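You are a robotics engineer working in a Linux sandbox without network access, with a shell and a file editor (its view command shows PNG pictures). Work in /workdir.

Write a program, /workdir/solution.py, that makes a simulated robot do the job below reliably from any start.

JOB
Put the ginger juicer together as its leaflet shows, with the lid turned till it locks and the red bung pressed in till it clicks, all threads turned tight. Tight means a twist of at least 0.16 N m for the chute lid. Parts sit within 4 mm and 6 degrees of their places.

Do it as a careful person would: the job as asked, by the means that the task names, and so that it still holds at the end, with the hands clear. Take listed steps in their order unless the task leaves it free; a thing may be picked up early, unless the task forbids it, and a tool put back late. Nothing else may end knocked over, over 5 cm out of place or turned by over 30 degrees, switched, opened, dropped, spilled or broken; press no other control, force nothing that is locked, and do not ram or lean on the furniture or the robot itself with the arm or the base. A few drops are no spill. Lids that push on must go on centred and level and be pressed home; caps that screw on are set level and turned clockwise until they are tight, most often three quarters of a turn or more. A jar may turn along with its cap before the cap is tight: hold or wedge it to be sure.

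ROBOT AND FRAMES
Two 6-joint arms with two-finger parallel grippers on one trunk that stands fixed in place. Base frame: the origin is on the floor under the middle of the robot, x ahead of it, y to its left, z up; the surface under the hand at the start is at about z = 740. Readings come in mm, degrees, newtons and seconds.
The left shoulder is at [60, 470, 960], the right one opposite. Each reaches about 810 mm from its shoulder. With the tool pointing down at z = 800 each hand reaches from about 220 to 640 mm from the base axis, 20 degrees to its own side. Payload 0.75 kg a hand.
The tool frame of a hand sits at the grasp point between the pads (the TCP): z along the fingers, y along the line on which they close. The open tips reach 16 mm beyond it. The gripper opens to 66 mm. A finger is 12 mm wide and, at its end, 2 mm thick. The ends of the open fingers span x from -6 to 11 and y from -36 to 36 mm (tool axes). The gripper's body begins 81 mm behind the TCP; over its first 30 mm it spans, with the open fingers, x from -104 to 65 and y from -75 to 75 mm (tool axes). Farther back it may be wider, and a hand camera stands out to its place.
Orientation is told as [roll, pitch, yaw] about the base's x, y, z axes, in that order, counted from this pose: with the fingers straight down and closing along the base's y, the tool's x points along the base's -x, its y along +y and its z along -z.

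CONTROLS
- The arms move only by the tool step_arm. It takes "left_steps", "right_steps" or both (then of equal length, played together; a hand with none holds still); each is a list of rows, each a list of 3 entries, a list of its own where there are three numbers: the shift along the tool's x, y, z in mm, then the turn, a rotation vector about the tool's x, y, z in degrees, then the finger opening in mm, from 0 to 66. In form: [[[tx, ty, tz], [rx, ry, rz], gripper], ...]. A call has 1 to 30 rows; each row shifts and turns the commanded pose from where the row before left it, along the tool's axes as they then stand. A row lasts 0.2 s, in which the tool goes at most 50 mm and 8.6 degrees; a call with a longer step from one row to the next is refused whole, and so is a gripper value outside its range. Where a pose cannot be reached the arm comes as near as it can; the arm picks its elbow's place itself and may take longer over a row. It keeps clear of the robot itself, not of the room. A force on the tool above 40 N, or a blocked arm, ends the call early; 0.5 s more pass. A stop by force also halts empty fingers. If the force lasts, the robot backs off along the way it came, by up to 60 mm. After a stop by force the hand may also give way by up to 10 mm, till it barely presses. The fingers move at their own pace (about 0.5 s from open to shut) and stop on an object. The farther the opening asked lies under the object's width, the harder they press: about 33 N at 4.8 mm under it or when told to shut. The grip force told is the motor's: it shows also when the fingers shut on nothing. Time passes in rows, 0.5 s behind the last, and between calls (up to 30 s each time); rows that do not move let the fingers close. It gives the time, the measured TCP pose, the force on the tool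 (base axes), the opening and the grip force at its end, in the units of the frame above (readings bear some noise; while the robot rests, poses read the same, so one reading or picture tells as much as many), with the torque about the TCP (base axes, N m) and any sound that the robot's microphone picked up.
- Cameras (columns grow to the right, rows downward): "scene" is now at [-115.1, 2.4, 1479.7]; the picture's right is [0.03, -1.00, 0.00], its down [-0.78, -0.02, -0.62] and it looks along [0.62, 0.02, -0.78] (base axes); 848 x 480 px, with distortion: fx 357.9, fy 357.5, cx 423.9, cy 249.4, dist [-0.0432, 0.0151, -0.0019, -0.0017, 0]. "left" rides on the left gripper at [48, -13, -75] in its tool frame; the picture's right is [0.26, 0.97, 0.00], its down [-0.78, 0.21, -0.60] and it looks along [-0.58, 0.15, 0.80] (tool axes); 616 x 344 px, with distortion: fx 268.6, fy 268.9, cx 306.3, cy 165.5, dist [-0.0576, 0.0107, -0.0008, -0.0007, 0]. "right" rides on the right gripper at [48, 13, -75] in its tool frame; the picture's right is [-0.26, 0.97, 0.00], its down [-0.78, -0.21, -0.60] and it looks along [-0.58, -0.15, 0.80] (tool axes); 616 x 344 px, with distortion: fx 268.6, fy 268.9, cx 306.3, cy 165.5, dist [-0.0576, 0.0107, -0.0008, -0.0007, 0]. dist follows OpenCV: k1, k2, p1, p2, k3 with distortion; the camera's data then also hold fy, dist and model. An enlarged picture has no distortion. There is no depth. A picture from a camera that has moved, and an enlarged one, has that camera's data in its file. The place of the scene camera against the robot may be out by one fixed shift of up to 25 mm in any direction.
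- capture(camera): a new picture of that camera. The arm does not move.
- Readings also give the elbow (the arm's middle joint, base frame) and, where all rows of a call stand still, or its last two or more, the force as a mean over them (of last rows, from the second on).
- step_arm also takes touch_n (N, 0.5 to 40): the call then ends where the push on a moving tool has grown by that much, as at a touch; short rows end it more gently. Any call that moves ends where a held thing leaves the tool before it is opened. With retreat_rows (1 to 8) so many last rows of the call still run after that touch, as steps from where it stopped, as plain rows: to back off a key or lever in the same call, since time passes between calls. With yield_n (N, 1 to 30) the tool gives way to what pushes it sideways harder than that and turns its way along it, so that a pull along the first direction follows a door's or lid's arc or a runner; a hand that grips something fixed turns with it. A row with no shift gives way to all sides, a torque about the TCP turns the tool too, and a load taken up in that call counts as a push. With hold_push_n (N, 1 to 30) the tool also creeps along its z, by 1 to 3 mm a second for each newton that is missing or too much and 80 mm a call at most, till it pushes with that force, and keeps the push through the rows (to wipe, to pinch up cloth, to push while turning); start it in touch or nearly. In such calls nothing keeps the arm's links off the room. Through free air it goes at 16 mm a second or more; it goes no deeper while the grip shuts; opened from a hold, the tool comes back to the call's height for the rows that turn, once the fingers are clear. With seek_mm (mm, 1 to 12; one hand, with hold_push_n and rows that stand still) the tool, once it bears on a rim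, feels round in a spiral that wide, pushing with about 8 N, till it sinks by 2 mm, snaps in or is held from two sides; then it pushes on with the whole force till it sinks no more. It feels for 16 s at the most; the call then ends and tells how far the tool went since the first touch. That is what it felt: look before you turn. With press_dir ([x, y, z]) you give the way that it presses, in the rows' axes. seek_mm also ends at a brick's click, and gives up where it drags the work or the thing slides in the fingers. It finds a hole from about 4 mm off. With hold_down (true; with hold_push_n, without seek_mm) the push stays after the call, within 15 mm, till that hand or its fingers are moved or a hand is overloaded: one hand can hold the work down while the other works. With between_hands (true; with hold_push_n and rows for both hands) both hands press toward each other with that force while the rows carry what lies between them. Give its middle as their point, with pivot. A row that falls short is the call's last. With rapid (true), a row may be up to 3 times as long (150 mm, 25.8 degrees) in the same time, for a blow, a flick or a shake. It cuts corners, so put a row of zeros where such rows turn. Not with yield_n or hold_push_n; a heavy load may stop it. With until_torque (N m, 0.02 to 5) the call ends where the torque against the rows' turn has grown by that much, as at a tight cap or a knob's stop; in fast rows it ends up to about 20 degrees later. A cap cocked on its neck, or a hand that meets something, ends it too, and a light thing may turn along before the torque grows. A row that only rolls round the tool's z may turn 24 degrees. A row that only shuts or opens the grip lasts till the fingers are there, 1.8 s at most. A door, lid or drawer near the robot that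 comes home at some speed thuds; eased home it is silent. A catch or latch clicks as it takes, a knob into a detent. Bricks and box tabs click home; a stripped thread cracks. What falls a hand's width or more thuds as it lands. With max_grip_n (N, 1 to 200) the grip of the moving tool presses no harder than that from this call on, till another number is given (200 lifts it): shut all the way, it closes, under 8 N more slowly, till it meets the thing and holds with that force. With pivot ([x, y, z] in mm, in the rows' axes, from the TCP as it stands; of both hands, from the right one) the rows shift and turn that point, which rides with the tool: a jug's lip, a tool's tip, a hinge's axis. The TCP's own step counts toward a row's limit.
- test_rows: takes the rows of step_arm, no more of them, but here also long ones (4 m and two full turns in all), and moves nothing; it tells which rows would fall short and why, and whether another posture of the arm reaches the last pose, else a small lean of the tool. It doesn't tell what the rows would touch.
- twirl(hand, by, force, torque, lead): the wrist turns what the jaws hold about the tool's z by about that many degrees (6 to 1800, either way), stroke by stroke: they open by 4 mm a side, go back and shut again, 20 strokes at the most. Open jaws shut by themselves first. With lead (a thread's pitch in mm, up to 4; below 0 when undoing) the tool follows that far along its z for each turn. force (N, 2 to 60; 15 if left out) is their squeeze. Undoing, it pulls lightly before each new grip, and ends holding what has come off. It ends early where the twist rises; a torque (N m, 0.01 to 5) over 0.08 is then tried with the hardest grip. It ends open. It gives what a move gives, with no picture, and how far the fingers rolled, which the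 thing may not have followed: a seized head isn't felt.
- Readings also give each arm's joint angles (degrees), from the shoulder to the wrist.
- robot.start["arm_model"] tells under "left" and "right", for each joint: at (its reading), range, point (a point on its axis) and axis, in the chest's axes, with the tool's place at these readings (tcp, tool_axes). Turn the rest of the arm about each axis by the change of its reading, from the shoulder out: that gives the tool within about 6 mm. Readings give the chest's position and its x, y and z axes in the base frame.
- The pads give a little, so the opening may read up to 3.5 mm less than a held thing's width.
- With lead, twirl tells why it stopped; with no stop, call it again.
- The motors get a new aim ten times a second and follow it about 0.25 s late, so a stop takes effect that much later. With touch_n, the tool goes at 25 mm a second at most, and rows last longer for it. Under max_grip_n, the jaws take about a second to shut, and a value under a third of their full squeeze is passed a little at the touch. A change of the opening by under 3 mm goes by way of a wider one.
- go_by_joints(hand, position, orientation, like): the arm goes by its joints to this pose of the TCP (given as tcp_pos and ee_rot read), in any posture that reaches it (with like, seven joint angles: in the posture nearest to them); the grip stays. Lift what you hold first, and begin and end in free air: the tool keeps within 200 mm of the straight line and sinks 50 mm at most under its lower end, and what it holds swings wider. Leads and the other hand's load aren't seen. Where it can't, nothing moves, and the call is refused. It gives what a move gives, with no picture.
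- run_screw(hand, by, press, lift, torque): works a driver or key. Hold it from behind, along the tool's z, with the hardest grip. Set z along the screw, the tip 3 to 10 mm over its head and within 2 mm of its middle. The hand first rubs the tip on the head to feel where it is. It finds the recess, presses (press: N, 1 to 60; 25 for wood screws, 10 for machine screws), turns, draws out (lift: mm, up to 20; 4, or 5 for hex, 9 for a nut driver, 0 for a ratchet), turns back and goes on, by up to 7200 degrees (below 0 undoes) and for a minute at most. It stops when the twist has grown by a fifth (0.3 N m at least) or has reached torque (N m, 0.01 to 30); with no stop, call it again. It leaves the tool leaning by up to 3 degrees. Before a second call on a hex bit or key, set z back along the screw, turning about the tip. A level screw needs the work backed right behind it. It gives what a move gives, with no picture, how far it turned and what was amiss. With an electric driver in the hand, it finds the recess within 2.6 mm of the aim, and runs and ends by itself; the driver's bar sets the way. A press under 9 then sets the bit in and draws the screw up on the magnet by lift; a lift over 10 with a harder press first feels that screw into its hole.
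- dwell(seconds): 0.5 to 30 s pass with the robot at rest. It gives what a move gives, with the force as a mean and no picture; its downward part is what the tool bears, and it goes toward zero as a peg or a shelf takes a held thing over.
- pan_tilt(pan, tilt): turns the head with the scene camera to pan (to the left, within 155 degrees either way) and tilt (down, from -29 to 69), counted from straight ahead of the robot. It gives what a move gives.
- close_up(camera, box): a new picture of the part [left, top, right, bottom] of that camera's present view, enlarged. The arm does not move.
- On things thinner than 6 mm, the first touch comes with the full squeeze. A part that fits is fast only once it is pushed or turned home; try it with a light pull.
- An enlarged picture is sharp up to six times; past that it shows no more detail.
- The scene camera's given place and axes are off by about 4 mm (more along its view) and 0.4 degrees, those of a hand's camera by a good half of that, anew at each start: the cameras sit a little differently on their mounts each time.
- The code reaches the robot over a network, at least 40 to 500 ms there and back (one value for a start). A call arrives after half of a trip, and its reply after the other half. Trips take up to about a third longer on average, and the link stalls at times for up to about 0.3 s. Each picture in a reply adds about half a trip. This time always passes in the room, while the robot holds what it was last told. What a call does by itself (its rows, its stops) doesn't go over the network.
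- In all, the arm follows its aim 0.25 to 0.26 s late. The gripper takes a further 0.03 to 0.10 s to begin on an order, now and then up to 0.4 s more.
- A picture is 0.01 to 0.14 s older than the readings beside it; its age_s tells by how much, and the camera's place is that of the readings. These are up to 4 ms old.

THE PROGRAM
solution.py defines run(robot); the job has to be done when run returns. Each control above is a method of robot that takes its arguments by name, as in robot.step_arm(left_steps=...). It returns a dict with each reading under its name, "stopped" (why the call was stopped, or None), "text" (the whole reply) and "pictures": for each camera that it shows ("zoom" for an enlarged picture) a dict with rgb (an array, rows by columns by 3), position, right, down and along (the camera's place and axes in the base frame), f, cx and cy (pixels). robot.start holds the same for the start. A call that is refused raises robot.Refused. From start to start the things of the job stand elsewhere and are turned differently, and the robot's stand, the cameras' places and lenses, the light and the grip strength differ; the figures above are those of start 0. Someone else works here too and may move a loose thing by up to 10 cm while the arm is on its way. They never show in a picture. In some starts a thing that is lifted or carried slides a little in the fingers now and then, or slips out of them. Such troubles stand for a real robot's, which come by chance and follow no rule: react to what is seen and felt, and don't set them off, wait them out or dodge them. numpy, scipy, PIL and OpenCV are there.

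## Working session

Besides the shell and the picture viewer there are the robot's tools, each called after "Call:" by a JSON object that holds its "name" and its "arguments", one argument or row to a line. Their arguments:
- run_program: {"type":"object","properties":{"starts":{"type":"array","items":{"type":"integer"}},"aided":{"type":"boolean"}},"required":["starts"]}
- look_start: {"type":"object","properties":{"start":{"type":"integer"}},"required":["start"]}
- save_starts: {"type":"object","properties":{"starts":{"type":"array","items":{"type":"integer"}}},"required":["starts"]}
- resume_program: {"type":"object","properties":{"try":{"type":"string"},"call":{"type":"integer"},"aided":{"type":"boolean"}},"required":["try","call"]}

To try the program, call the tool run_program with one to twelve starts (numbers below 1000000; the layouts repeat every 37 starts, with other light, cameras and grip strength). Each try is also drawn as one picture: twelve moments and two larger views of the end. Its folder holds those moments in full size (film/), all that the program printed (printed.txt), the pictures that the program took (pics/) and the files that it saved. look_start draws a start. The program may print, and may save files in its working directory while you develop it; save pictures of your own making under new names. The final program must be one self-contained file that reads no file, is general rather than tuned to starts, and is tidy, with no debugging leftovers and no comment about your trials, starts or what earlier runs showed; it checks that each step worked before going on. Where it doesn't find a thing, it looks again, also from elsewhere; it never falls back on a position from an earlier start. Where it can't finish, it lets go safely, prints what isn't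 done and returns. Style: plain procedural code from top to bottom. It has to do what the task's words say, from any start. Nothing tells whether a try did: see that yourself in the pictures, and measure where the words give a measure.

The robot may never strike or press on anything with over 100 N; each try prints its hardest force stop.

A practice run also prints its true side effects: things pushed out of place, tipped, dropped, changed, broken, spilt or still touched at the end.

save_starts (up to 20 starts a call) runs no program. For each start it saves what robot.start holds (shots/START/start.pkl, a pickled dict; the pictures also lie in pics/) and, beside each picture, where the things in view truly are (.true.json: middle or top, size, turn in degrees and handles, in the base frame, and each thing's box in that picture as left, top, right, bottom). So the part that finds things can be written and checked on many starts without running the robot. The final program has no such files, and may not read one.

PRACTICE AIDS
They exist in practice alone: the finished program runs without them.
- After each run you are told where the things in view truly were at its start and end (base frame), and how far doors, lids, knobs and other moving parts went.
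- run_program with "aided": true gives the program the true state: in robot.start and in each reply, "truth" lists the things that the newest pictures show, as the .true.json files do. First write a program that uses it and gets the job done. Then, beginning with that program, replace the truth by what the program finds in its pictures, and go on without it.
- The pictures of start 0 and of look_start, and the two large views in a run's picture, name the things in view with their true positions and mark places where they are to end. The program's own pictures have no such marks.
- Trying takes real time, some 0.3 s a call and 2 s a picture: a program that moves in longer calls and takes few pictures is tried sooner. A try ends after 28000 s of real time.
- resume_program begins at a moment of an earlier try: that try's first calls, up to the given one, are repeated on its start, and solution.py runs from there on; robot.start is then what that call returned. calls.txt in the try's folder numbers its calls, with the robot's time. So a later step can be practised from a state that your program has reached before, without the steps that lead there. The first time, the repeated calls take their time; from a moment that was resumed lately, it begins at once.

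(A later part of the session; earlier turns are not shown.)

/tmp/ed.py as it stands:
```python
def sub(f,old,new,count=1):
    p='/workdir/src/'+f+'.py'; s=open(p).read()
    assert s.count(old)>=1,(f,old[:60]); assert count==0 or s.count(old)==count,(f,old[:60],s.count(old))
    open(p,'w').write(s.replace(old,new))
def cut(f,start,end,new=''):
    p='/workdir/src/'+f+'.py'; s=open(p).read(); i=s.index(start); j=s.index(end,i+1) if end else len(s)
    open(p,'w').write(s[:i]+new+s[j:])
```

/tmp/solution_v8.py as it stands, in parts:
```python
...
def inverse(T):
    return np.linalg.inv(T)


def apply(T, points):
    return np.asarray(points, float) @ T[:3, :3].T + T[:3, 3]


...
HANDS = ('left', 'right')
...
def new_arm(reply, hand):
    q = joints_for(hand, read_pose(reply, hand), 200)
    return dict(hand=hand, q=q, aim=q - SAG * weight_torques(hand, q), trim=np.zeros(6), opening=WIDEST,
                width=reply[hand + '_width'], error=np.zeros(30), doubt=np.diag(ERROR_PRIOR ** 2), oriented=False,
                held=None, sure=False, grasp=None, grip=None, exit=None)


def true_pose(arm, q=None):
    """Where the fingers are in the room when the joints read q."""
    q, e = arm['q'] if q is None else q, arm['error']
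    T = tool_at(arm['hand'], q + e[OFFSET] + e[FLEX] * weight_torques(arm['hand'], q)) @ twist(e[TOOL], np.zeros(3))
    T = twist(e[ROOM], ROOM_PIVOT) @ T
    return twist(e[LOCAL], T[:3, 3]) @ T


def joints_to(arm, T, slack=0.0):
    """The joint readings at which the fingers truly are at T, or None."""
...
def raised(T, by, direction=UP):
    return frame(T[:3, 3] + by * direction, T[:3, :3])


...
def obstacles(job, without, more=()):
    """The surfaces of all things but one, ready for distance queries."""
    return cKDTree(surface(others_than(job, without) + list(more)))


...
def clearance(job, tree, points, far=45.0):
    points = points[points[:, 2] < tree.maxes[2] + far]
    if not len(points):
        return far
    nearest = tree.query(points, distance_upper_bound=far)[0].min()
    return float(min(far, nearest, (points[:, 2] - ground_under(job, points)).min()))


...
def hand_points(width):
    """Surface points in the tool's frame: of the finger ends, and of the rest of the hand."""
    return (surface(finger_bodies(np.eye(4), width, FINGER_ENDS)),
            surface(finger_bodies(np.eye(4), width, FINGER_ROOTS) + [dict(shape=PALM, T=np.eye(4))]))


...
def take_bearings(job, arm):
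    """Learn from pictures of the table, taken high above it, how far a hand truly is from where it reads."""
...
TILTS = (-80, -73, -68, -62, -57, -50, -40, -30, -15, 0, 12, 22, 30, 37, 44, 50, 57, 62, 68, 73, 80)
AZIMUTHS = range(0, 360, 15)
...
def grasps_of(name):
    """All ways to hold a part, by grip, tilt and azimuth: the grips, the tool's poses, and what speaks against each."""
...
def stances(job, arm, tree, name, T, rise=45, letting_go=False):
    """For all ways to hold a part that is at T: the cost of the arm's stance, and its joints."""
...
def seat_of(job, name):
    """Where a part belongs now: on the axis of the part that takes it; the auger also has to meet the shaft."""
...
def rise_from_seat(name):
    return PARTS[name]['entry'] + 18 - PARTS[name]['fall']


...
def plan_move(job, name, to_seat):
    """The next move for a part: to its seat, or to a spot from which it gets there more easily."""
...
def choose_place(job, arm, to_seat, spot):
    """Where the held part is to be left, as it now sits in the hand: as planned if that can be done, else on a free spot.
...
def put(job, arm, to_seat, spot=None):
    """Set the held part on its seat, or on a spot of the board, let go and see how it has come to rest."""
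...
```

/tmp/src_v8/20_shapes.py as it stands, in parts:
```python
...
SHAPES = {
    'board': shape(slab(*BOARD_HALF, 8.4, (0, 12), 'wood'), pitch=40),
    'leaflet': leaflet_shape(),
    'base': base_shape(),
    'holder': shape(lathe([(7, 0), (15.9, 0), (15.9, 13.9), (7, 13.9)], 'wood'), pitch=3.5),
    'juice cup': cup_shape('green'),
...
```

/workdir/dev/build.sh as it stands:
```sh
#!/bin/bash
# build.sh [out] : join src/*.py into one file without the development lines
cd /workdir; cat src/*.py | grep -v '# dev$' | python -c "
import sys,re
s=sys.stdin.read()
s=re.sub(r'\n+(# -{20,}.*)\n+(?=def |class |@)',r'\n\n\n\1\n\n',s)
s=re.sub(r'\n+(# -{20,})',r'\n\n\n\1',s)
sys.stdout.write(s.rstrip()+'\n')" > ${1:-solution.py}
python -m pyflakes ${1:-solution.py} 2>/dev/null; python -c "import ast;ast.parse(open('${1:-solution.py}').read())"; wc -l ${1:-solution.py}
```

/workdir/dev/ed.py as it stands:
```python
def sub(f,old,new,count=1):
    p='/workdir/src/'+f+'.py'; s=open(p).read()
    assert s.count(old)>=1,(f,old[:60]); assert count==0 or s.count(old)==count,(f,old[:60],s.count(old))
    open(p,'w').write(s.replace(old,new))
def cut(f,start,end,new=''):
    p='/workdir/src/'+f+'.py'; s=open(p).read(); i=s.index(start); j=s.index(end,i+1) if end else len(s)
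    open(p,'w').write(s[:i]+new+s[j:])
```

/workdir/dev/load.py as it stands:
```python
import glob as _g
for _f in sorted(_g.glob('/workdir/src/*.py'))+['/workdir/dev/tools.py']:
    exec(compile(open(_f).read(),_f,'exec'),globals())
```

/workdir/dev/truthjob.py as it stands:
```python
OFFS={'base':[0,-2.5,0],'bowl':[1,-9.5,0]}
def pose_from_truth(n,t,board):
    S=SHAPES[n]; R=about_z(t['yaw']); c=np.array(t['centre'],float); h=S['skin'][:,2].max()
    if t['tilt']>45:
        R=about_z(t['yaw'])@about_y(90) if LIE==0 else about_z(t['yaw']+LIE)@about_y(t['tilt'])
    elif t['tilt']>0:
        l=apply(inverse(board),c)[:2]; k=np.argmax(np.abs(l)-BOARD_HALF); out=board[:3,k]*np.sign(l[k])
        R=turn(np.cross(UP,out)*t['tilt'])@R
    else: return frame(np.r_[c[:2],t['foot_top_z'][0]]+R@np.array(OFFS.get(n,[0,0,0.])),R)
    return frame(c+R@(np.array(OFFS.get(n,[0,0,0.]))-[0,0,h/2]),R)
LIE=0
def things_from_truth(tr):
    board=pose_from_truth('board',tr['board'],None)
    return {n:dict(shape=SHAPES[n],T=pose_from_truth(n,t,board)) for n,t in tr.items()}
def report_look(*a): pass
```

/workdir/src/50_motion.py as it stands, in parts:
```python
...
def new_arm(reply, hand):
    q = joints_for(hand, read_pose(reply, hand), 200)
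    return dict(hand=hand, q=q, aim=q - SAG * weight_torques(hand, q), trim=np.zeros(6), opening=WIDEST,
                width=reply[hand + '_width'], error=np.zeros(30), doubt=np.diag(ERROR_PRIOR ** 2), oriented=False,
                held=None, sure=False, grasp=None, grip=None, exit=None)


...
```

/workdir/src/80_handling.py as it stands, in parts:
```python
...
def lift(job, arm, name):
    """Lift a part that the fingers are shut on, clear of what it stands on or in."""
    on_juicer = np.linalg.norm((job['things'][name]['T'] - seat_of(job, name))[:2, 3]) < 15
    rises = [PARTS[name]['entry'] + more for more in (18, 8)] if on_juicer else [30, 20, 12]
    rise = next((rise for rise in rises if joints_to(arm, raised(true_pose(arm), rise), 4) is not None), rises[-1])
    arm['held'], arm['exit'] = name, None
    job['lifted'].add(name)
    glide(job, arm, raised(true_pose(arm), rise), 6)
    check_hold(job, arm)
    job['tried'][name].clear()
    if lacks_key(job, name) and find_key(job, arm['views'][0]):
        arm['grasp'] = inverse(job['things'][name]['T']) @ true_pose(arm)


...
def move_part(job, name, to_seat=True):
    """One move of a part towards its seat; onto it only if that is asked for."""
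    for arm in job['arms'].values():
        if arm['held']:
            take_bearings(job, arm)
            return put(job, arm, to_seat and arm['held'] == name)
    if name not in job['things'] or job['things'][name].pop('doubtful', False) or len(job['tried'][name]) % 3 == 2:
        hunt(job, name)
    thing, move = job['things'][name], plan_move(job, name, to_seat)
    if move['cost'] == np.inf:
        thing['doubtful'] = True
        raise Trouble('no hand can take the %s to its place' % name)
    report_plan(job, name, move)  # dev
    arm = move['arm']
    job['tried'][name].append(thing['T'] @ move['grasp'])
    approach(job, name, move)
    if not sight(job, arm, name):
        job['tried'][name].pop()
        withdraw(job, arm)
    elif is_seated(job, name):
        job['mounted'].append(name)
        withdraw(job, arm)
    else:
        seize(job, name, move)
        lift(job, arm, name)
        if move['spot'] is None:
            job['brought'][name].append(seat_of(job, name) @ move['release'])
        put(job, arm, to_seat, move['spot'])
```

View /tmp/w/v1063.png

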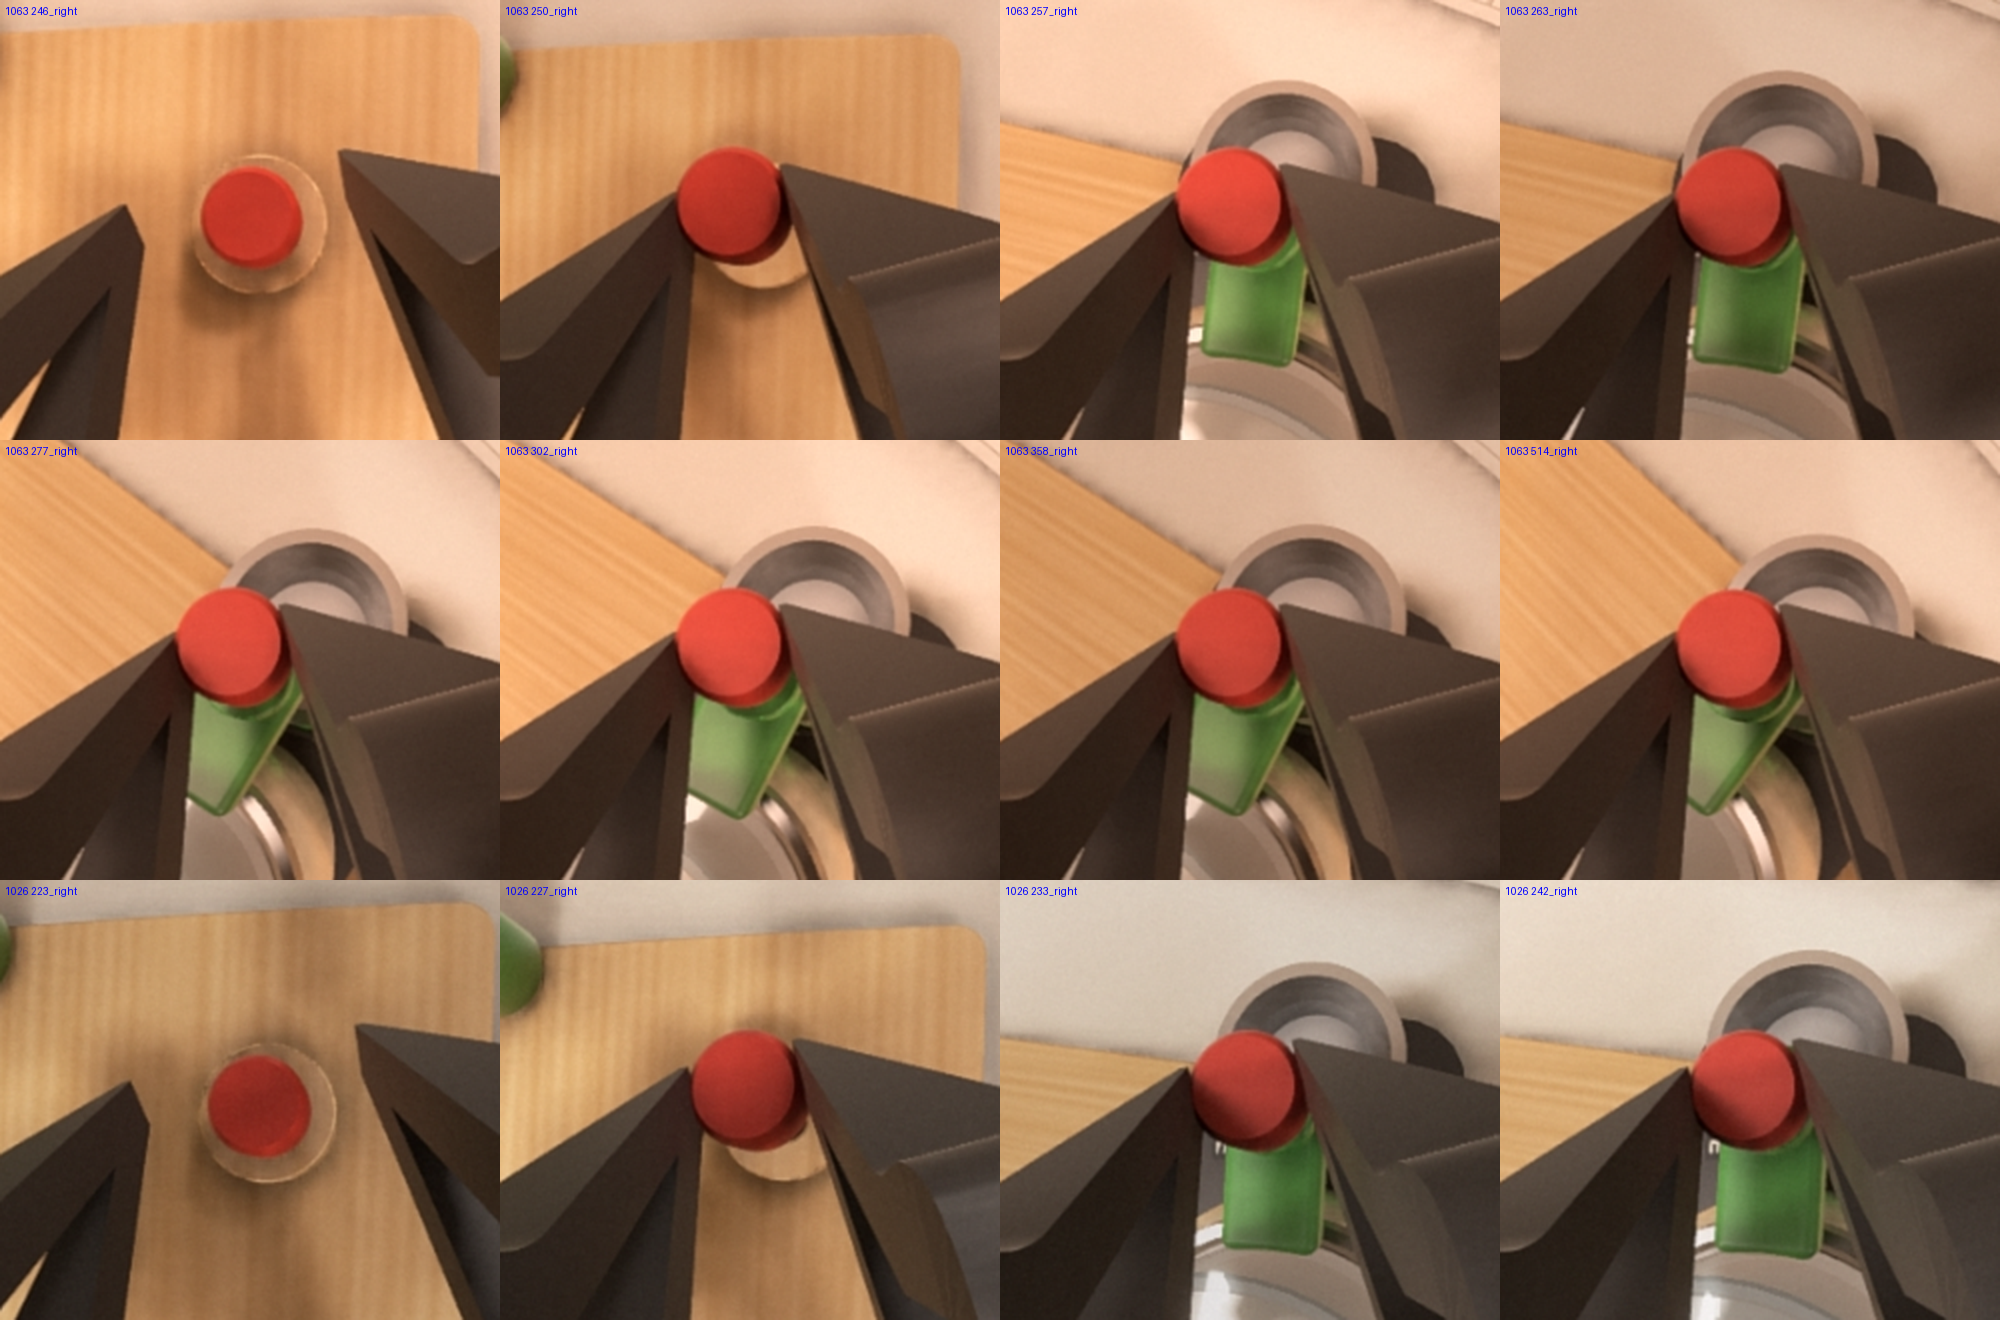

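```bash
cd /workdir; cmp solution.py /tmp/solution_v8.py && cat > solution.py <<'E'
def show(tag, r):
    print(tag, r.get('right_tcp_pos'), r.get('right_width'), r.get('right_ft_force'))
    for t in r.get('truth', []):
        if any(w in t['name'] for w in ('bung', 'bowl', 'base')):
            print('  ', {k: v for k, v in t.items() if k not in ('box', 'boxes', 'handles')})


def run(robot):
    show('at', robot.start)
    show('rest', robot.dwell(seconds=0.5))
    show('pic', robot.capture(camera='right'))
    show('open', robot.step_arm(right_steps=[[[0, 0, 0], [0, 0, 0], 30]] * 3))
    show('pic', robot.capture(camera='right'))
E
```

```text
(no output)
```

Call:
{"name": "resume_program", "arguments": {
  "try": "052_start1063",
  "call": 248,
  "aided": true
}}

```text
start 1063: the program ran to its end; ended at 597 s after 4 calls; force stops 0; side effects: jc bung is still touched; jc bowl is still touched; picture: runs/053_start1063/film.png
truly, at the start (base frame, mm): juicer base middle [525.0, -49.0, 816.0], turned -172.0 degrees; juice cup middle [676.0, -184.0, 768.0], turned 103.0 degrees; froth sieve middle [316.0, 4.0, 764.0], turned 48.0 degrees; pulp cup middle [473.0, -267.0, 788.0], turned 108.0 degrees; juicing bowl middle [560.0, 147.0, 783.0], turned 109.0 degrees; wiper cage middle [426.0, 235.0, 777.0], turned -89.0 degrees; strainer screen middle [317.0, 116.0, 779.0], turned 118.0 degrees; juicer auger middle [336.0, 325.0, 773.0], turned 60.0 degrees; feed hopper middle [389.0, -224.0, 768.0], turned -90.0 degrees; ginger pusher middle [448.0, -450.0, 791.0], turned -3.0 degrees; spout bung middle [356.0, -406.0, 769.0], turned -89.0 degrees; chute lid middle [550.0, -457.0, 778.0], turned -163.0 degrees; bung holder middle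 [356.0, -406.0, 759.0], turned -89.0 degrees; juicer prep board middle [466.0, -79.0, 746.0], turned -89.0 degrees
truly, at the end (base frame, mm): juicer base middle [525.0, -49.0, 816.0], turned -172.0 degrees; juice cup middle [621.0, -33.0, 798.0], turned 73.0 degrees; froth sieve middle [621.0, -32.0, 832.0], turned 77.0 degrees; pulp cup middle [427.0, -59.0, 798.0], turned -144.0 degrees; juicing bowl middle [526.0, -57.0, 883.0], turned -172.0 degrees; wiper cage middle [426.0, 235.0, 777.0], turned -89.0 degrees; strainer screen middle [317.0, 116.0, 779.0], turned 118.0 degrees; juicer auger middle [336.0, 325.0, 773.0], turned 60.0 degrees; feed hopper middle [389.0, -224.0, 768.0], turned -90.0 degrees; ginger pusher middle [448.0, -450.0, 791.0], turned -3.0 degrees; spout bung middle [601.0, -39.0, 896.0], turned 41.0 degrees; chute lid middle [550.0, -457.0, 778.0], turned -163.0 degrees; juicer prep board middle [466.0, -79.0, 746.0], turned -89.0 degrees; juicer leaflet middle [836.0, -66.0, 873.0], turned -99.0 degrees
at [594.2, -42.9, 913.0] 19.1 [6.3, 2.9, 8.2]
   {'name': 'juicer base', 'centre': [525.0, -49.0, 816.0], 'size': [272.0, 125.0, 128.0], 'yaw': -172.0, 'tilt': 0, 'foot_top_z': [752.0, 880.0]}
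   {'name': 'juicing bowl', 'centre': [526.0, -57.0, 883.0], 'size': [182.0, 108.0, 62.0], 'yaw': -171.0, 'tilt': 0, 'foot_top_z': [852.0, 914.0]}
   {'name': 'spout bung', 'centre': [602.0, -36.0, 900.0], 'size': [21.0, 21.0, 22.0], 'yaw': 38.0, 'tilt': 2, 'foot_top_z': [888.0, 911.0]}
rest [594.1, -42.9, 913.0] 19.1 [6.3, 3.5, 8.2]
   {'name': 'juicer base', 'centre': [525.0, -49.0, 816.0], 'size': [272.0, 125.0, 128.0], 'yaw': -172.0, 'tilt': 0, 'foot_top_z': [752.0, 880.0]}
   {'name': 'juicing bowl', 'centre': [526.0, -57.0, 883.0], 'size': [182.0, 108.0, 62.0], 'yaw': -171.0, 'tilt': 0, 'foot_top_z': [852.0, 914.0]}
   {'name': 'spout bung', 'centre': [602.0, -36.0, 900.0], 'size': [21.0, 21.0, 22.0], 'yaw': 38.0, 'tilt': 2, 'foot_top_z': [889.0, 911.0]}
pic None None None
   {'name': 'juicer base', 'centre': [525.0, -49.0, 816.0], 'size': [272.0, 125.0, 128.0], 'yaw': -172.0, 'tilt': 0, 'foot_top_z': [752.0, 880.0]}
   {'name': 'juicing bowl', 'centre': [526.0, -57.0, 883.0], 'size': [182.0, 108.0, 62.0], 'yaw': -171.0, 'tilt': 0, 'foot_top_z': [852.0, 914.0]}
   {'name': 'spout bung', 'centre': [602.0, -36.0, 900.0], 'size': [21.0, 21.0, 22.0], 'yaw': 38.0, 'tilt': 2, 'foot_top_z': [889.0, 911.0]}
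open [598.5, -48.4, 913.3] 29.9 [-3.4, -4.6, 4.9]
   {'name': 'juicer base', 'centre': [525.0, -49.0, 816.0], 'size': [272.0, 125.0, 128.0], 'yaw': -172.0, 'tilt': 0, 'foot_top_z': [752.0, 880.0]}
   {'name': 'juicing bowl', 'centre': [526.0, -57.0, 883.0], 'size': [182.0, 108.0, 62.0], 'yaw': -172.0, 'tilt': 0, 'foot_top_z': [852.0, 914.0]}
   {'name': 'spout bung', 'centre': [601.0, -39.0, 896.0], 'size': [21.0, 21.0, 22.0], 'yaw': 40.0, 'tilt': 12, 'foot_top_z': [883.0, 910.0]}
pic None None None
   {'name': 'juicer base', 'centre': [525.0, -49.0, 816.0], 'size': [272.0, 125.0, 128.0], 'yaw': -172.0, 'tilt': 0, 'foot_top_z': [752.0, 880.0]}
   {'name': 'juicing bowl', 'centre': [526.0, -57.0, 883.0], 'size': [182.0, 108.0, 62.0], 'yaw': -172.0, 'tilt': 0, 'foot_top_z': [852.0, 914.0]}
   {'name': 'spout bung', 'centre': [601.0, -39.0, 896.0], 'size': [21.0, 21.0, 22.0], 'yaw': 41.0, 'tilt': 17, 'foot_top_z': [882.0, 910.0]}
```

```bash
cd /workdir; cp /tmp/solution_v8.py solution.py; sed -n 62,165p src/60_looking.py
```

```text
def in_view(view, thing):
    pixels, depth = project(view, middle_of(thing))
    margin = -view['f'][0] * thing['shape']['reach'] / max(depth[0], 30)
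    return bool(in_picture(view, pixels, depth, margin)[0] and depth[0] < 1.6 * view['f'][0])


def way_out(T):
    """The direction nearest to straight up in which the fingers slide off what lies between them."""
    return unit(UP - T[2, 1] * T[:3, 1])


def fit_held(job, arm, views, swings=(0,)):
    """Find how the held part sits between the pads, where it may have slid or swung; gives the freedom that it is left with."""
    thing, T = job['things'][arm['held']], true_pose(arm)
    start, pad, tries = thing['T'], apply(T, PAD), []
    for slid, swung in [(0, 0)] + list(itertools.product((0, 7, 14), swings)):
        thing['T'] = twist(np.r_[-slid * way_out(T), swung * T[:3, 1]], pad) @ start
        mm, degrees, guesses = ([4, 1.5, 4], [4, 12, 8], 100) if tries else ([1.5, 0.8, 1.5], [2, 3, 2], 40)
        slip = freedom([thing], pad, mm, degrees, T[:3, :3])
        share = fit(views, [thing], [slip], guesses=guesses)[0][0]
        tries.append((share - 0.04 * bool(tries), thing['T'], slip))
        if share > 0.87:
            break
    _, thing['T'], slip = max(tries, key=lambda entry: entry[0])
    arm['grasp'] = inverse(thing['T']) @ T
    if len(swings) > 1: say('held', [round(t[0], 2) for t in tries])  # dev
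    return dict(slip, root=np.linalg.cholesky(4 * slip['doubt'] + 0.1 * np.eye(6)))


def look(job, arm, from_head=None, **loose):
    """Take a picture with the hand's camera, and one of a point from the head if asked, and correct by them the
    hand's pose, its load and the loose things (name=mm).

    Gives, for each thing in view, the share of its edges that were seen and their number.
    """
    things = job['things']
    views = arm['views'] = [hand_view(job, arm)]
    if from_head is not None:
        views.append(scene_view(job, from_head, 190))
    slips = [fit_held(job, arm, views[:1])] if arm['held'] else []
    names = [name for name, thing in things.items()
             if name in ('board', 'base', arm['held']) or (name != 'leaflet' and any(in_view(view, thing) for view in views))]
    before = {name: thing['T'] for name, thing in things.items()}
    H = error_effects(arm)
    rig = dict(members=[views[0]] + views[0]['screens'] + [things[arm['held']] for _ in slips], pivot=true_pose(arm)[:3, 3],
               root=np.linalg.cholesky(H @ arm['doubt'] @ H.T))
    freedoms = [rig] + slips + [play(job, name, mm) for name, mm in loose.items() if name in names]
    guesses = int(np.clip(25 * np.abs(rig['root'][:3]).max() + 15 * max(loose.values(), default=0), 30, 250))
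    seen = dict(zip(names, fit(views, [things[name] for name in names], freedoms, guesses=guesses)))
    standing = np.array([seen[name] for name in names if name != arm['held']])
    seen['all'] = (standing[:, 0] @ standing[:, 1] / max(standing[:, 1].sum(), 1), int(standing[:, 1].sum()))
    if seen['all'][0] > 0.45 and seen['all'][1] > 30:
        learn_error(arm, rig['shift'], rig['doubt'])
    else:
        for name, T in before.items():
            things[name]['T'] = T
    if arm['held']:
        arm['grasp'] = inverse(things[arm['held']]['T']) @ true_pose(arm)
    report_look(job, arm, views, seen, rig)  # dev
    return seen


def well_seen(seen, name, share=0.55):
    return name in seen and seen[name][0] > share and seen[name][1] >= 20


def refit(job, views, name, starts, mm, degrees):
    """Fit a part to these views from each of some poses, the likeliest first, and keep what fits best."""
    thing, others, tries = job['things'][name], others_than(job, name), []
    for T in starts:
        thing['T'] = T
        loose = freedom([thing], middle_of(thing), mm, [degrees, degrees, degrees if name in YAWS else 0.01], T[:3, :3])
        share, count = fit(views, [thing], [loose], others, int(30 + 25 * mm))[0]
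        tries.append((count * (share - 0.5) * (0.8 if tries else 1), share, thing['T']))
    say('refit', name, [(round(a), round(b, 2), T[:3, 3].round(1), round(angle_between(T[:3, 2], UP), 1)) for a, b, T in tries])  # dev
    _, share, thing['T'] = max(tries, key=lambda entry: entry[0])
    return share


def find_key(job, view):
    """Turn the auger's model so that its thread ends at the notch in the view, which tells how its hexagon stands.

    Tells whether that was newly found.
    """
    auger = job['things']['auger']
    angles, radii = np.arange(0, 360, 1.5), np.arange(16.5, 21.6, 0.5)
    ring = apply(auger['T'], [radius * heading(angle) + 38 * UP for radius in radii for angle in angles])
    pixels, depth = project(view, ring)
    screens = view['screens'] + [dict(auger, T=raised(auger['T'], -2.5, auger['T'][:3, 2]))]
    free = (in_picture(view, pixels, depth) & unhidden(view, ring, screens)).reshape(len(radii), -1)
    colour = np.log(cv2.remap(view['image'], pixels.reshape(len(radii), -1, 2).astype(np.float32), None, cv2.INTER_LINEAR) + 20)
    steps = np.linalg.norm(np.roll(colour, 1, 1) - np.roll(colour, -1, 1), axis=2)
    steps = np.sqrt(steps * (np.roll(free, 3, 1) & np.roll(free, -3, 1))).mean(0) ** 2
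    notch = angles[steps.argmax()]
    say('key', notch, round(steps.max(), 2), round(steps[np.abs(wrap(angles - notch)) > 10].max(), 2), free.mean().round(2), round(bearing((auger['T'] @ frame(R=about_z(notch)))[:3, 0])), tr_line('auger'))  # dev
    if steps.max() < max(0.15, 1.4 * steps[np.abs(wrap(angles - notch)) > 10].max()):
        return False
    auger.update(T=auger['T'] @ frame(R=about_z(notch)), keyed=True, misfits=[])
    return True


def lacks_key(job, name):
    return name == 'auger' and not job['things'][name].get('keyed')
```

```bash
cd /tmp/w; export OMP_NUM_THREADS=1 OPENBLAS_NUM_THREADS=1; cmp /workdir/solution.py /tmp/solution_v8.py; sed -n 92,122p /workdir/src/20_shapes.py; cat > bung27.py <<'E'
import sys
exec(open('/workdir/dev/load.py').read()); exec(open('/workdir/dev/truthjob.py').read())
np.set_printoptions(precision=0,suppress=True,linewidth=200)
C=[c for c in pickle.load(open('carA.pkl','rb'))+pickle.load(open('carB.pkl','rb')) if c['name']=='bung' and not c['relay']]
st=pickle.load(open("/workdir/shots/0/start.pkl",'rb'))
def gaps(job,arm,tool,width):
    tree=obstacles(job,'bung'); ends,body=hand_points(width)
    return round(clearance(job,tree,apply(tool,ends),30.),1),round(clearance(job,tree,apply(tool,body),30.),1)
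for c in sorted(C,key=lambda c:c['start']):
    job=dict(things={k:dict(shape=SHAPES[k],T=T) for k,T in c['things'].items()},arms={h:new_arm(st,h) for h in HANDS},mounted=[])
    arm=job['arms'][c['hand']]; seat=seat_of(job,'bung'); tool=true_pose(arm,c['q1']); tool=raised(tool,seat[2,3]-(tool@inverse(c['grasp']))[2,3])
    g=gaps(job,arm,tool,29.8)
    if min(g[0],g[1])<14 or c['start']==27: print(c['start'],c['hand'],'tilt',round(np.degrees(np.arctan2(c['grasp'][2,0],-c['grasp'][2,2]))),g,gaps(job,arm,tool,19.))
    if c['start'] in(27,25,0):
        grips,poses,own=grasps_of('bung')
        for arm in job['arms'].values():
            cost,Q=stances(job,arm,obstacles(job,'bung'),'bung',seat,rise_from_seat('bung'),True)
            for g,t,a in sorted(np.argwhere(cost+own<np.inf),key=lambda i:(cost+own)[tuple(i)])[:9]:
                print('   ',arm['hand'],TILTS[t],AZIMUTHS[a],round(cost[g,t,a],1),round(own[g,t,a],1),Q[g,t,a],gaps(job,arm,seat@poses[g,t,a],29.8),gaps(job,arm,seat@poses[g,t,a],19.))
E
python bung27.py
```

```text
    'lid': part((0, 0, 156), 6, 'bowl', [(0, 40, 48.6, 1), (47.3, 5, 3.6, -1)], sinks=3.0),
    'hopper': part((0, 0, 189), 17, 'lid', [(0, 27, 59.0, 1), (27.7, 27.5, 3.7, 1), (0, 7, 37.6, -1)]),
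    'pusher': part((0, 0, 165), 56, 'hopper', [(0, 65, 24.0, 1), (0, 24, 28.4, -1)], fall=2),
}

WIDEST = 66.0
PAD = np.array([3.9, 0.0, 12.0])


def finger_solids(side, spare):
    """The end and the root of a finger whose tip touches y = 0, thickened by some spare."""
    def level(z, x0, x1, y0, y1):
        return [(x, side * y, z) for x in (x0 - spare, x1 + spare) for y in (y0 - spare, y1 + spare)]
    waist = level(-25, -15.2, 17.2, 3.7, 19.1)
    end = block(level(16 + spare, -1, 8.8, -0.1, 1.8) + waist, 'dark', drawn=not spare, pitch=1.5)
    edges = end['edges']
    end['edges'] = edges[(edges[:, 2] > -24) & ((edges[:, 6] < 0.3) | (side * edges[:, 7] > -0.3))]
    root = block(waist + level(-46, -26, 27, 5.6, 26.5) + level(-54, -27, 28.5, 6.5, 27) + level(-72, -19, 19, 7, 27),
                 'dark', drawn=False)
    return end, root


FINGER_ENDS = {side: shape(finger_solids(side, 0)[0], pitch=4.5) for side in (-1, 1)}
FINGER_ROOTS = {side: shape(finger_solids(side, 0)[1], pitch=14) for side in (-1, 1)}
FINGER_SCREENS = {side: shape(*finger_solids(side, 1.2), pitch=14) for side in (-1, 1)}
PALM = shape(box((-20, 20), (-76, 76), (-100, -69), 'dark', drawn=False),
             box((19, 65), (-24, 24), (-111, -65), 'dark', drawn=False),
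             block([(x, y, z) for y in (-25, 25) for x, z in ((-19, -81), (-104, -88), (-112, -100), (-100, -145), (-19, -135))],
                   'dark', drawn=False),
             box((-40, 30), (-32, 32), (-215, -100), 'dark', drawn=False), pitch=16)
LIMB = shape(lathe([(0, -20), (36, -20), (36, 320), (0, 320)], 'dark', drawn=False), pitch=25)
0 left tilt 22 (10.2, 14.9) (10.3, 14.9)
    left 30 270 1.2 0.1 [ -31.   51.   43.  -26.   70. -119.] (9.2, 16.6) (10.1, 19.9)
    left 22 345 1.3 0.1 [-43.  49.  44.  12.  69. 146.] (10.2, 14.9) (10.3, 14.9)
    left 50 255 0.7 0.7 [-25.  57.  41. -51.  75. -92.] (12.4, 23.2) (9.6, 26.4)
    left 37 270 1.2 0.2 [ -29.   48.   52.  -35.   63. -111.] (9.0, 15.2) (9.8, 18.8)
    left 30 0 1.5 0.1 [-47.  48.  48.  25.  66. 123.] (9.7, 12.6) (8.6, 11.2)
    left 44 255 1.2 0.4 [-26.  58.  36. -44.  77. -98.] (12.2, 23.4) (9.6, 26.3)
    left 57 255 0.4 1.3 [-23.  57.  45. -59.  74. -86.] (12.5, 23.3) (9.6, 26.6)
    left 44 270 1.4 0.4 [ -28.   46.   58.  -44.   59. -103.] (9.0, 14.4) (9.5, 18.2)
    left 62 255 0.4 1.8 [-23.  58.  47. -64.  74. -82.] (12.2, 23.6) (9.6, 26.9)
1 right tilt 44 (9.0, 14.4) (9.5, 18.2)
2 right tilt 37 (11.7, 23.5) (9.7, 26.4)
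3 right tilt 37 (12.3, 30.0) (9.7, 30.0)
4 left tilt 44 (12.3, 30.0) (9.5, 30.0)
5 left tilt 22 (12.4, 30.0) (10.4, 30.0)
6 left tilt 44 (9.0, 14.4) (9.5, 18.2)
7 left tilt 12 (12.7, 30.0) (10.9, 30.0)
8 left tilt 22 (12.4, 30.0) (10.4, 30.0)
9 left tilt 22 (10.6, 24.1) (10.3, 26.4)
10 left tilt 12 (12.7, 30.0) (10.9, 30.0)
11 right tilt 44 (12.2, 23.4) (9.6, 26.3)
12 left tilt 22 (12.4, 30.0) (10.4, 30.0)
13 left tilt 37 (12.3, 30.0) (9.7, 30.0)
14 right tilt 22 (12.4, 30.0) (10.4, 30.0)
15 right tilt 30 (12.3, 30.0) (9.9, 30.0)
16 left tilt 22 (10.6, 24.1) (10.3, 26.4)
17 left tilt 22 (10.2, 14.9) (10.3, 14.9)
18 left tilt 22 (12.4, 28.5) (10.4, 29.9)
19 left tilt 44 (12.3, 30.0) (9.5, 30.0)
20 left tilt 22 (12.4, 30.0) (10.4, 30.0)
21 right tilt 44 (9.0, 14.4) (9.5, 18.2)
22 left tilt 12 (12.7, 30.0) (10.9, 30.0)
23 left tilt 22 (12.4, 30.0) (10.4, 30.0)
24 right tilt 44 (9.0, 14.4) (9.5, 18.2)
25 left tilt 12 (12.7, 24.7) (10.9, 23.4)
    left 30 255 0.3 0.1 [-21.  48.  48. -30.  78. -98.] (11.1, 23.7) (9.9, 26.4)
    left 12 0 0.2 0.2 [-34.  47.  46.   8.  78. 138.] (12.7, 24.7) (10.9, 23.4)
    left 37 255 0.3 0.2 [-19.  47.  53. -38.  76. -93.] (11.7, 23.5) (9.7, 26.4)
    left 22 255 0.5 0.1 [ -24.   50.   42.  -21.   82. -104.] (10.6, 24.1) (10.3, 26.4)
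    left 12 345 0.4 0.2 [-33.  44.  50.   5.  74. 154.] (12.7, 20.8) (11.0, 20.7)
    left 44 255 0.3 0.4 [-17.  47.  56. -45.  74. -87.] (12.2, 23.4) (9.6, 26.3)
    left 22 0 0.7 0.1 [-37.  40.  61.  17.  64. 131.] (12.5, 17.9) (10.4, 16.8)
    left 22 270 0.8 0.1 [ -25.   44.   54.  -20.   72. -117.] (9.2, 18.4) (10.5, 21.4)
    left 30 270 1.0 0.1 [ -22.   41.   62.  -29.   65. -110.] (9.2, 16.6) (10.1, 19.9)
26 left tilt 12 (12.7, 30.0) (10.9, 30.0)
27 right tilt 37 (5.7, 7.6) (4.3, 6.2)
    left 73 270 5.1 3.3 [-31.  69.  32. -76.  50. -90.] (9.0, 12.1) (9.6, 16.2)
    left -73 90 5.6 8.8 [-31.  69.  30. -75.  50.  88.] (9.0, 11.6) (9.7, 15.6)
    right 37 0 4.5 0.2 [  45.   58.   33.  -25.   61. -136.] (5.7, 7.6) (4.3, 6.2)
    right -40 195 3.0 3.3 [ 42.  50.  47. -17.  46.  27.] (5.1, 7.5) (5.0, 7.7)
    right -40 180 3.0 3.3 [ 45.  57.  35. -28.  58.  46.] (8.7, 10.9) (7.4, 9.5)
28 left tilt 30 (11.1, 23.7) (9.9, 26.4)
29 left tilt 22 (12.4, 30.0) (10.5, 30.0)
30 left tilt 44 (12.3, 30.0) (9.6, 30.0)
31 left tilt 22 (12.4, 30.0) (10.4, 30.0)
32 left tilt 22 (12.4, 30.0) (10.4, 30.0)
33 left tilt 22 (12.4, 30.0) (10.4, 30.0)
34 left tilt 12 (12.7, 30.0) (10.9, 30.0)
35 right tilt 44 (12.3, 30.0) (9.5, 30.0)
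36 left tilt 22 (12.4, 30.0) (10.4, 30.0)
```

```bash
cd /workdir; export OMP_NUM_THREADS=1 OPENBLAS_NUM_THREADS=1; python - <<'E'
exec(open('/workdir/dev/ed.py').read())
sub('50_motion',"held=None, sure=False, grasp=None, grip=None, exit=None)","held=None, sure=False, failures=0, grasp=None, grip=None, exit=None)")
sub('80_handling',"    arm['held'], arm['exit'] = name, None\n    job['lifted']","    arm['held'], arm['failures'], arm['exit'] = name, 0, None\n    job['lifted']")
sub('80_handling','''    """One move of a part towards its seat; onto it only if that is asked for."""
    for arm in job['arms'].values():
        if arm['held']:
            take_bearings(job, arm)
            return put(job, arm, to_seat and arm['held'] == name)
''','''    """One move of a part towards its seat; onto it only if that is asked for.

    A part that has twice failed to go on as it is held is set down, to be taken in another way.
    """
    for arm in job['arms'].values():
        if arm['held']:
            take_bearings(job, arm)
            arm['failures'] += 1
            afresh = arm['failures'] % 2 == 0
            if afresh:
                job['brought'][arm['held']] += job['brought'][arm['held']][-1:]
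            return put(job, arm, to_seat and arm['held'] == name and not afresh)
''')
E
bash dev/build.sh; python dev/lint.py; diff /tmp/solution_v8.py solution.py; cp solution.py /tmp/solution_v9.py; rm -rf /tmp/src_v9; cp -r src /tmp/src_v9
cd /tmp/w; cat > regrasp.py <<'E'
exec(open('/workdir/dev/load.py').read()); exec(open('/workdir/dev/truthjob.py').read())
def say(*a): pass
c=[c for c in pickle.load(open('carB.pkl','rb')) if c['name']=='bung' and c['start']==27][0]
st=pickle.load(open("/workdir/shots/27/start.pkl",'rb'))
job=dict(things={k:dict(shape=SHAPES[k],T=T) for k,T in c['things'].items()},arms={h:new_arm(st,h) for h in HANDS},mounted=[],tried=collections.defaultdict(list),brought=collections.defaultdict(list))
for k in range(7):
    m=plan_move(job,'bung',True); arm=m['arm']; g=m['grasp']
    tool=(seat_of(job,'bung') if m['spot'] is None else m['spot'])@m['release']; tree=obstacles(job,'bung')
    print(k,arm['hand'],round(np.degrees(np.arctan2(m['grasp'][2,0],-g[2,2]))),round(m['cost'],1),None if m['spot'] is None else m['spot'][:3,3].round(),[round(clearance(job,tree,apply(tool,p),30.),1) for p in hand_points(19.)])
    if m['spot'] is None:
        job['brought']['bung']+=[tool]*2
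        arm.update(held='bung',grasp=m['release'],grip=m['grip'],q=joints_to(arm,tool,5))
        T=choose_place(job,arm,False,None); arm['held']=None; print('   down at',T[:3,3].round())
    else: T=m['spot']
    job['things']['bung']['T']=T
E
timeout 200 python regrasp.py
```

```text
2463 solution.py
unused run
1181 # Brightness, redness and yellowness of each material against the board's wood (logarithms), and how much they vary.
1182 # Dark plastic may also show the sheen of the wood that it mirrors, or lie in deep shade.
641c641
<                 held=None, sure=False, grasp=None, grip=None, exit=None)
---
>                 held=None, sure=False, failures=0, grasp=None, grip=None, exit=None)
1936c1936
<     arm['held'], arm['exit'] = name, None
---
>     arm['held'], arm['failures'], arm['exit'] = name, 0, None
2078c2078,2081
<     """One move of a part towards its seat; onto it only if that is asked for."""
---
>     """One move of a part towards its seat; onto it only if that is asked for.
> 
>     A part that has twice failed to go on as it is held is set down, to be taken in another way.
>     """
2082c2085,2089
<             return put(job, arm, to_seat and arm['held'] == name)
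---
>             arm['failures'] += 1
>             afresh = arm['failures'] % 2 == 0
>             if afresh:
>                 job['brought'][arm['held']] += job['brought'][arm['held']][-1:]
>             return put(job, arm, to_seat and arm['held'] == name and not afresh)
0 right 37 5.2 None [4.3, 6.2]
   down at [ 329. -104.  752.]
1 right -40 6.4 None [7.4, 9.5]
   down at [328. -44. 752.]
2 right 37 8.5 None [4.3, 6.2]
   down at [ 329. -104.  752.]
3 right -40 9.2 None [5.0, 7.7]
   down at [328. -44. 752.]
4 right 37 12.5 None [4.3, 6.2]
   down at [ 329. -104.  752.]
5 right -40 13.2 None [7.4, 9.5]
   down at [328. -44. 752.]
6 right -40 15.9 None [5.0, 7.7]
   down at [328. -44. 752.]
```

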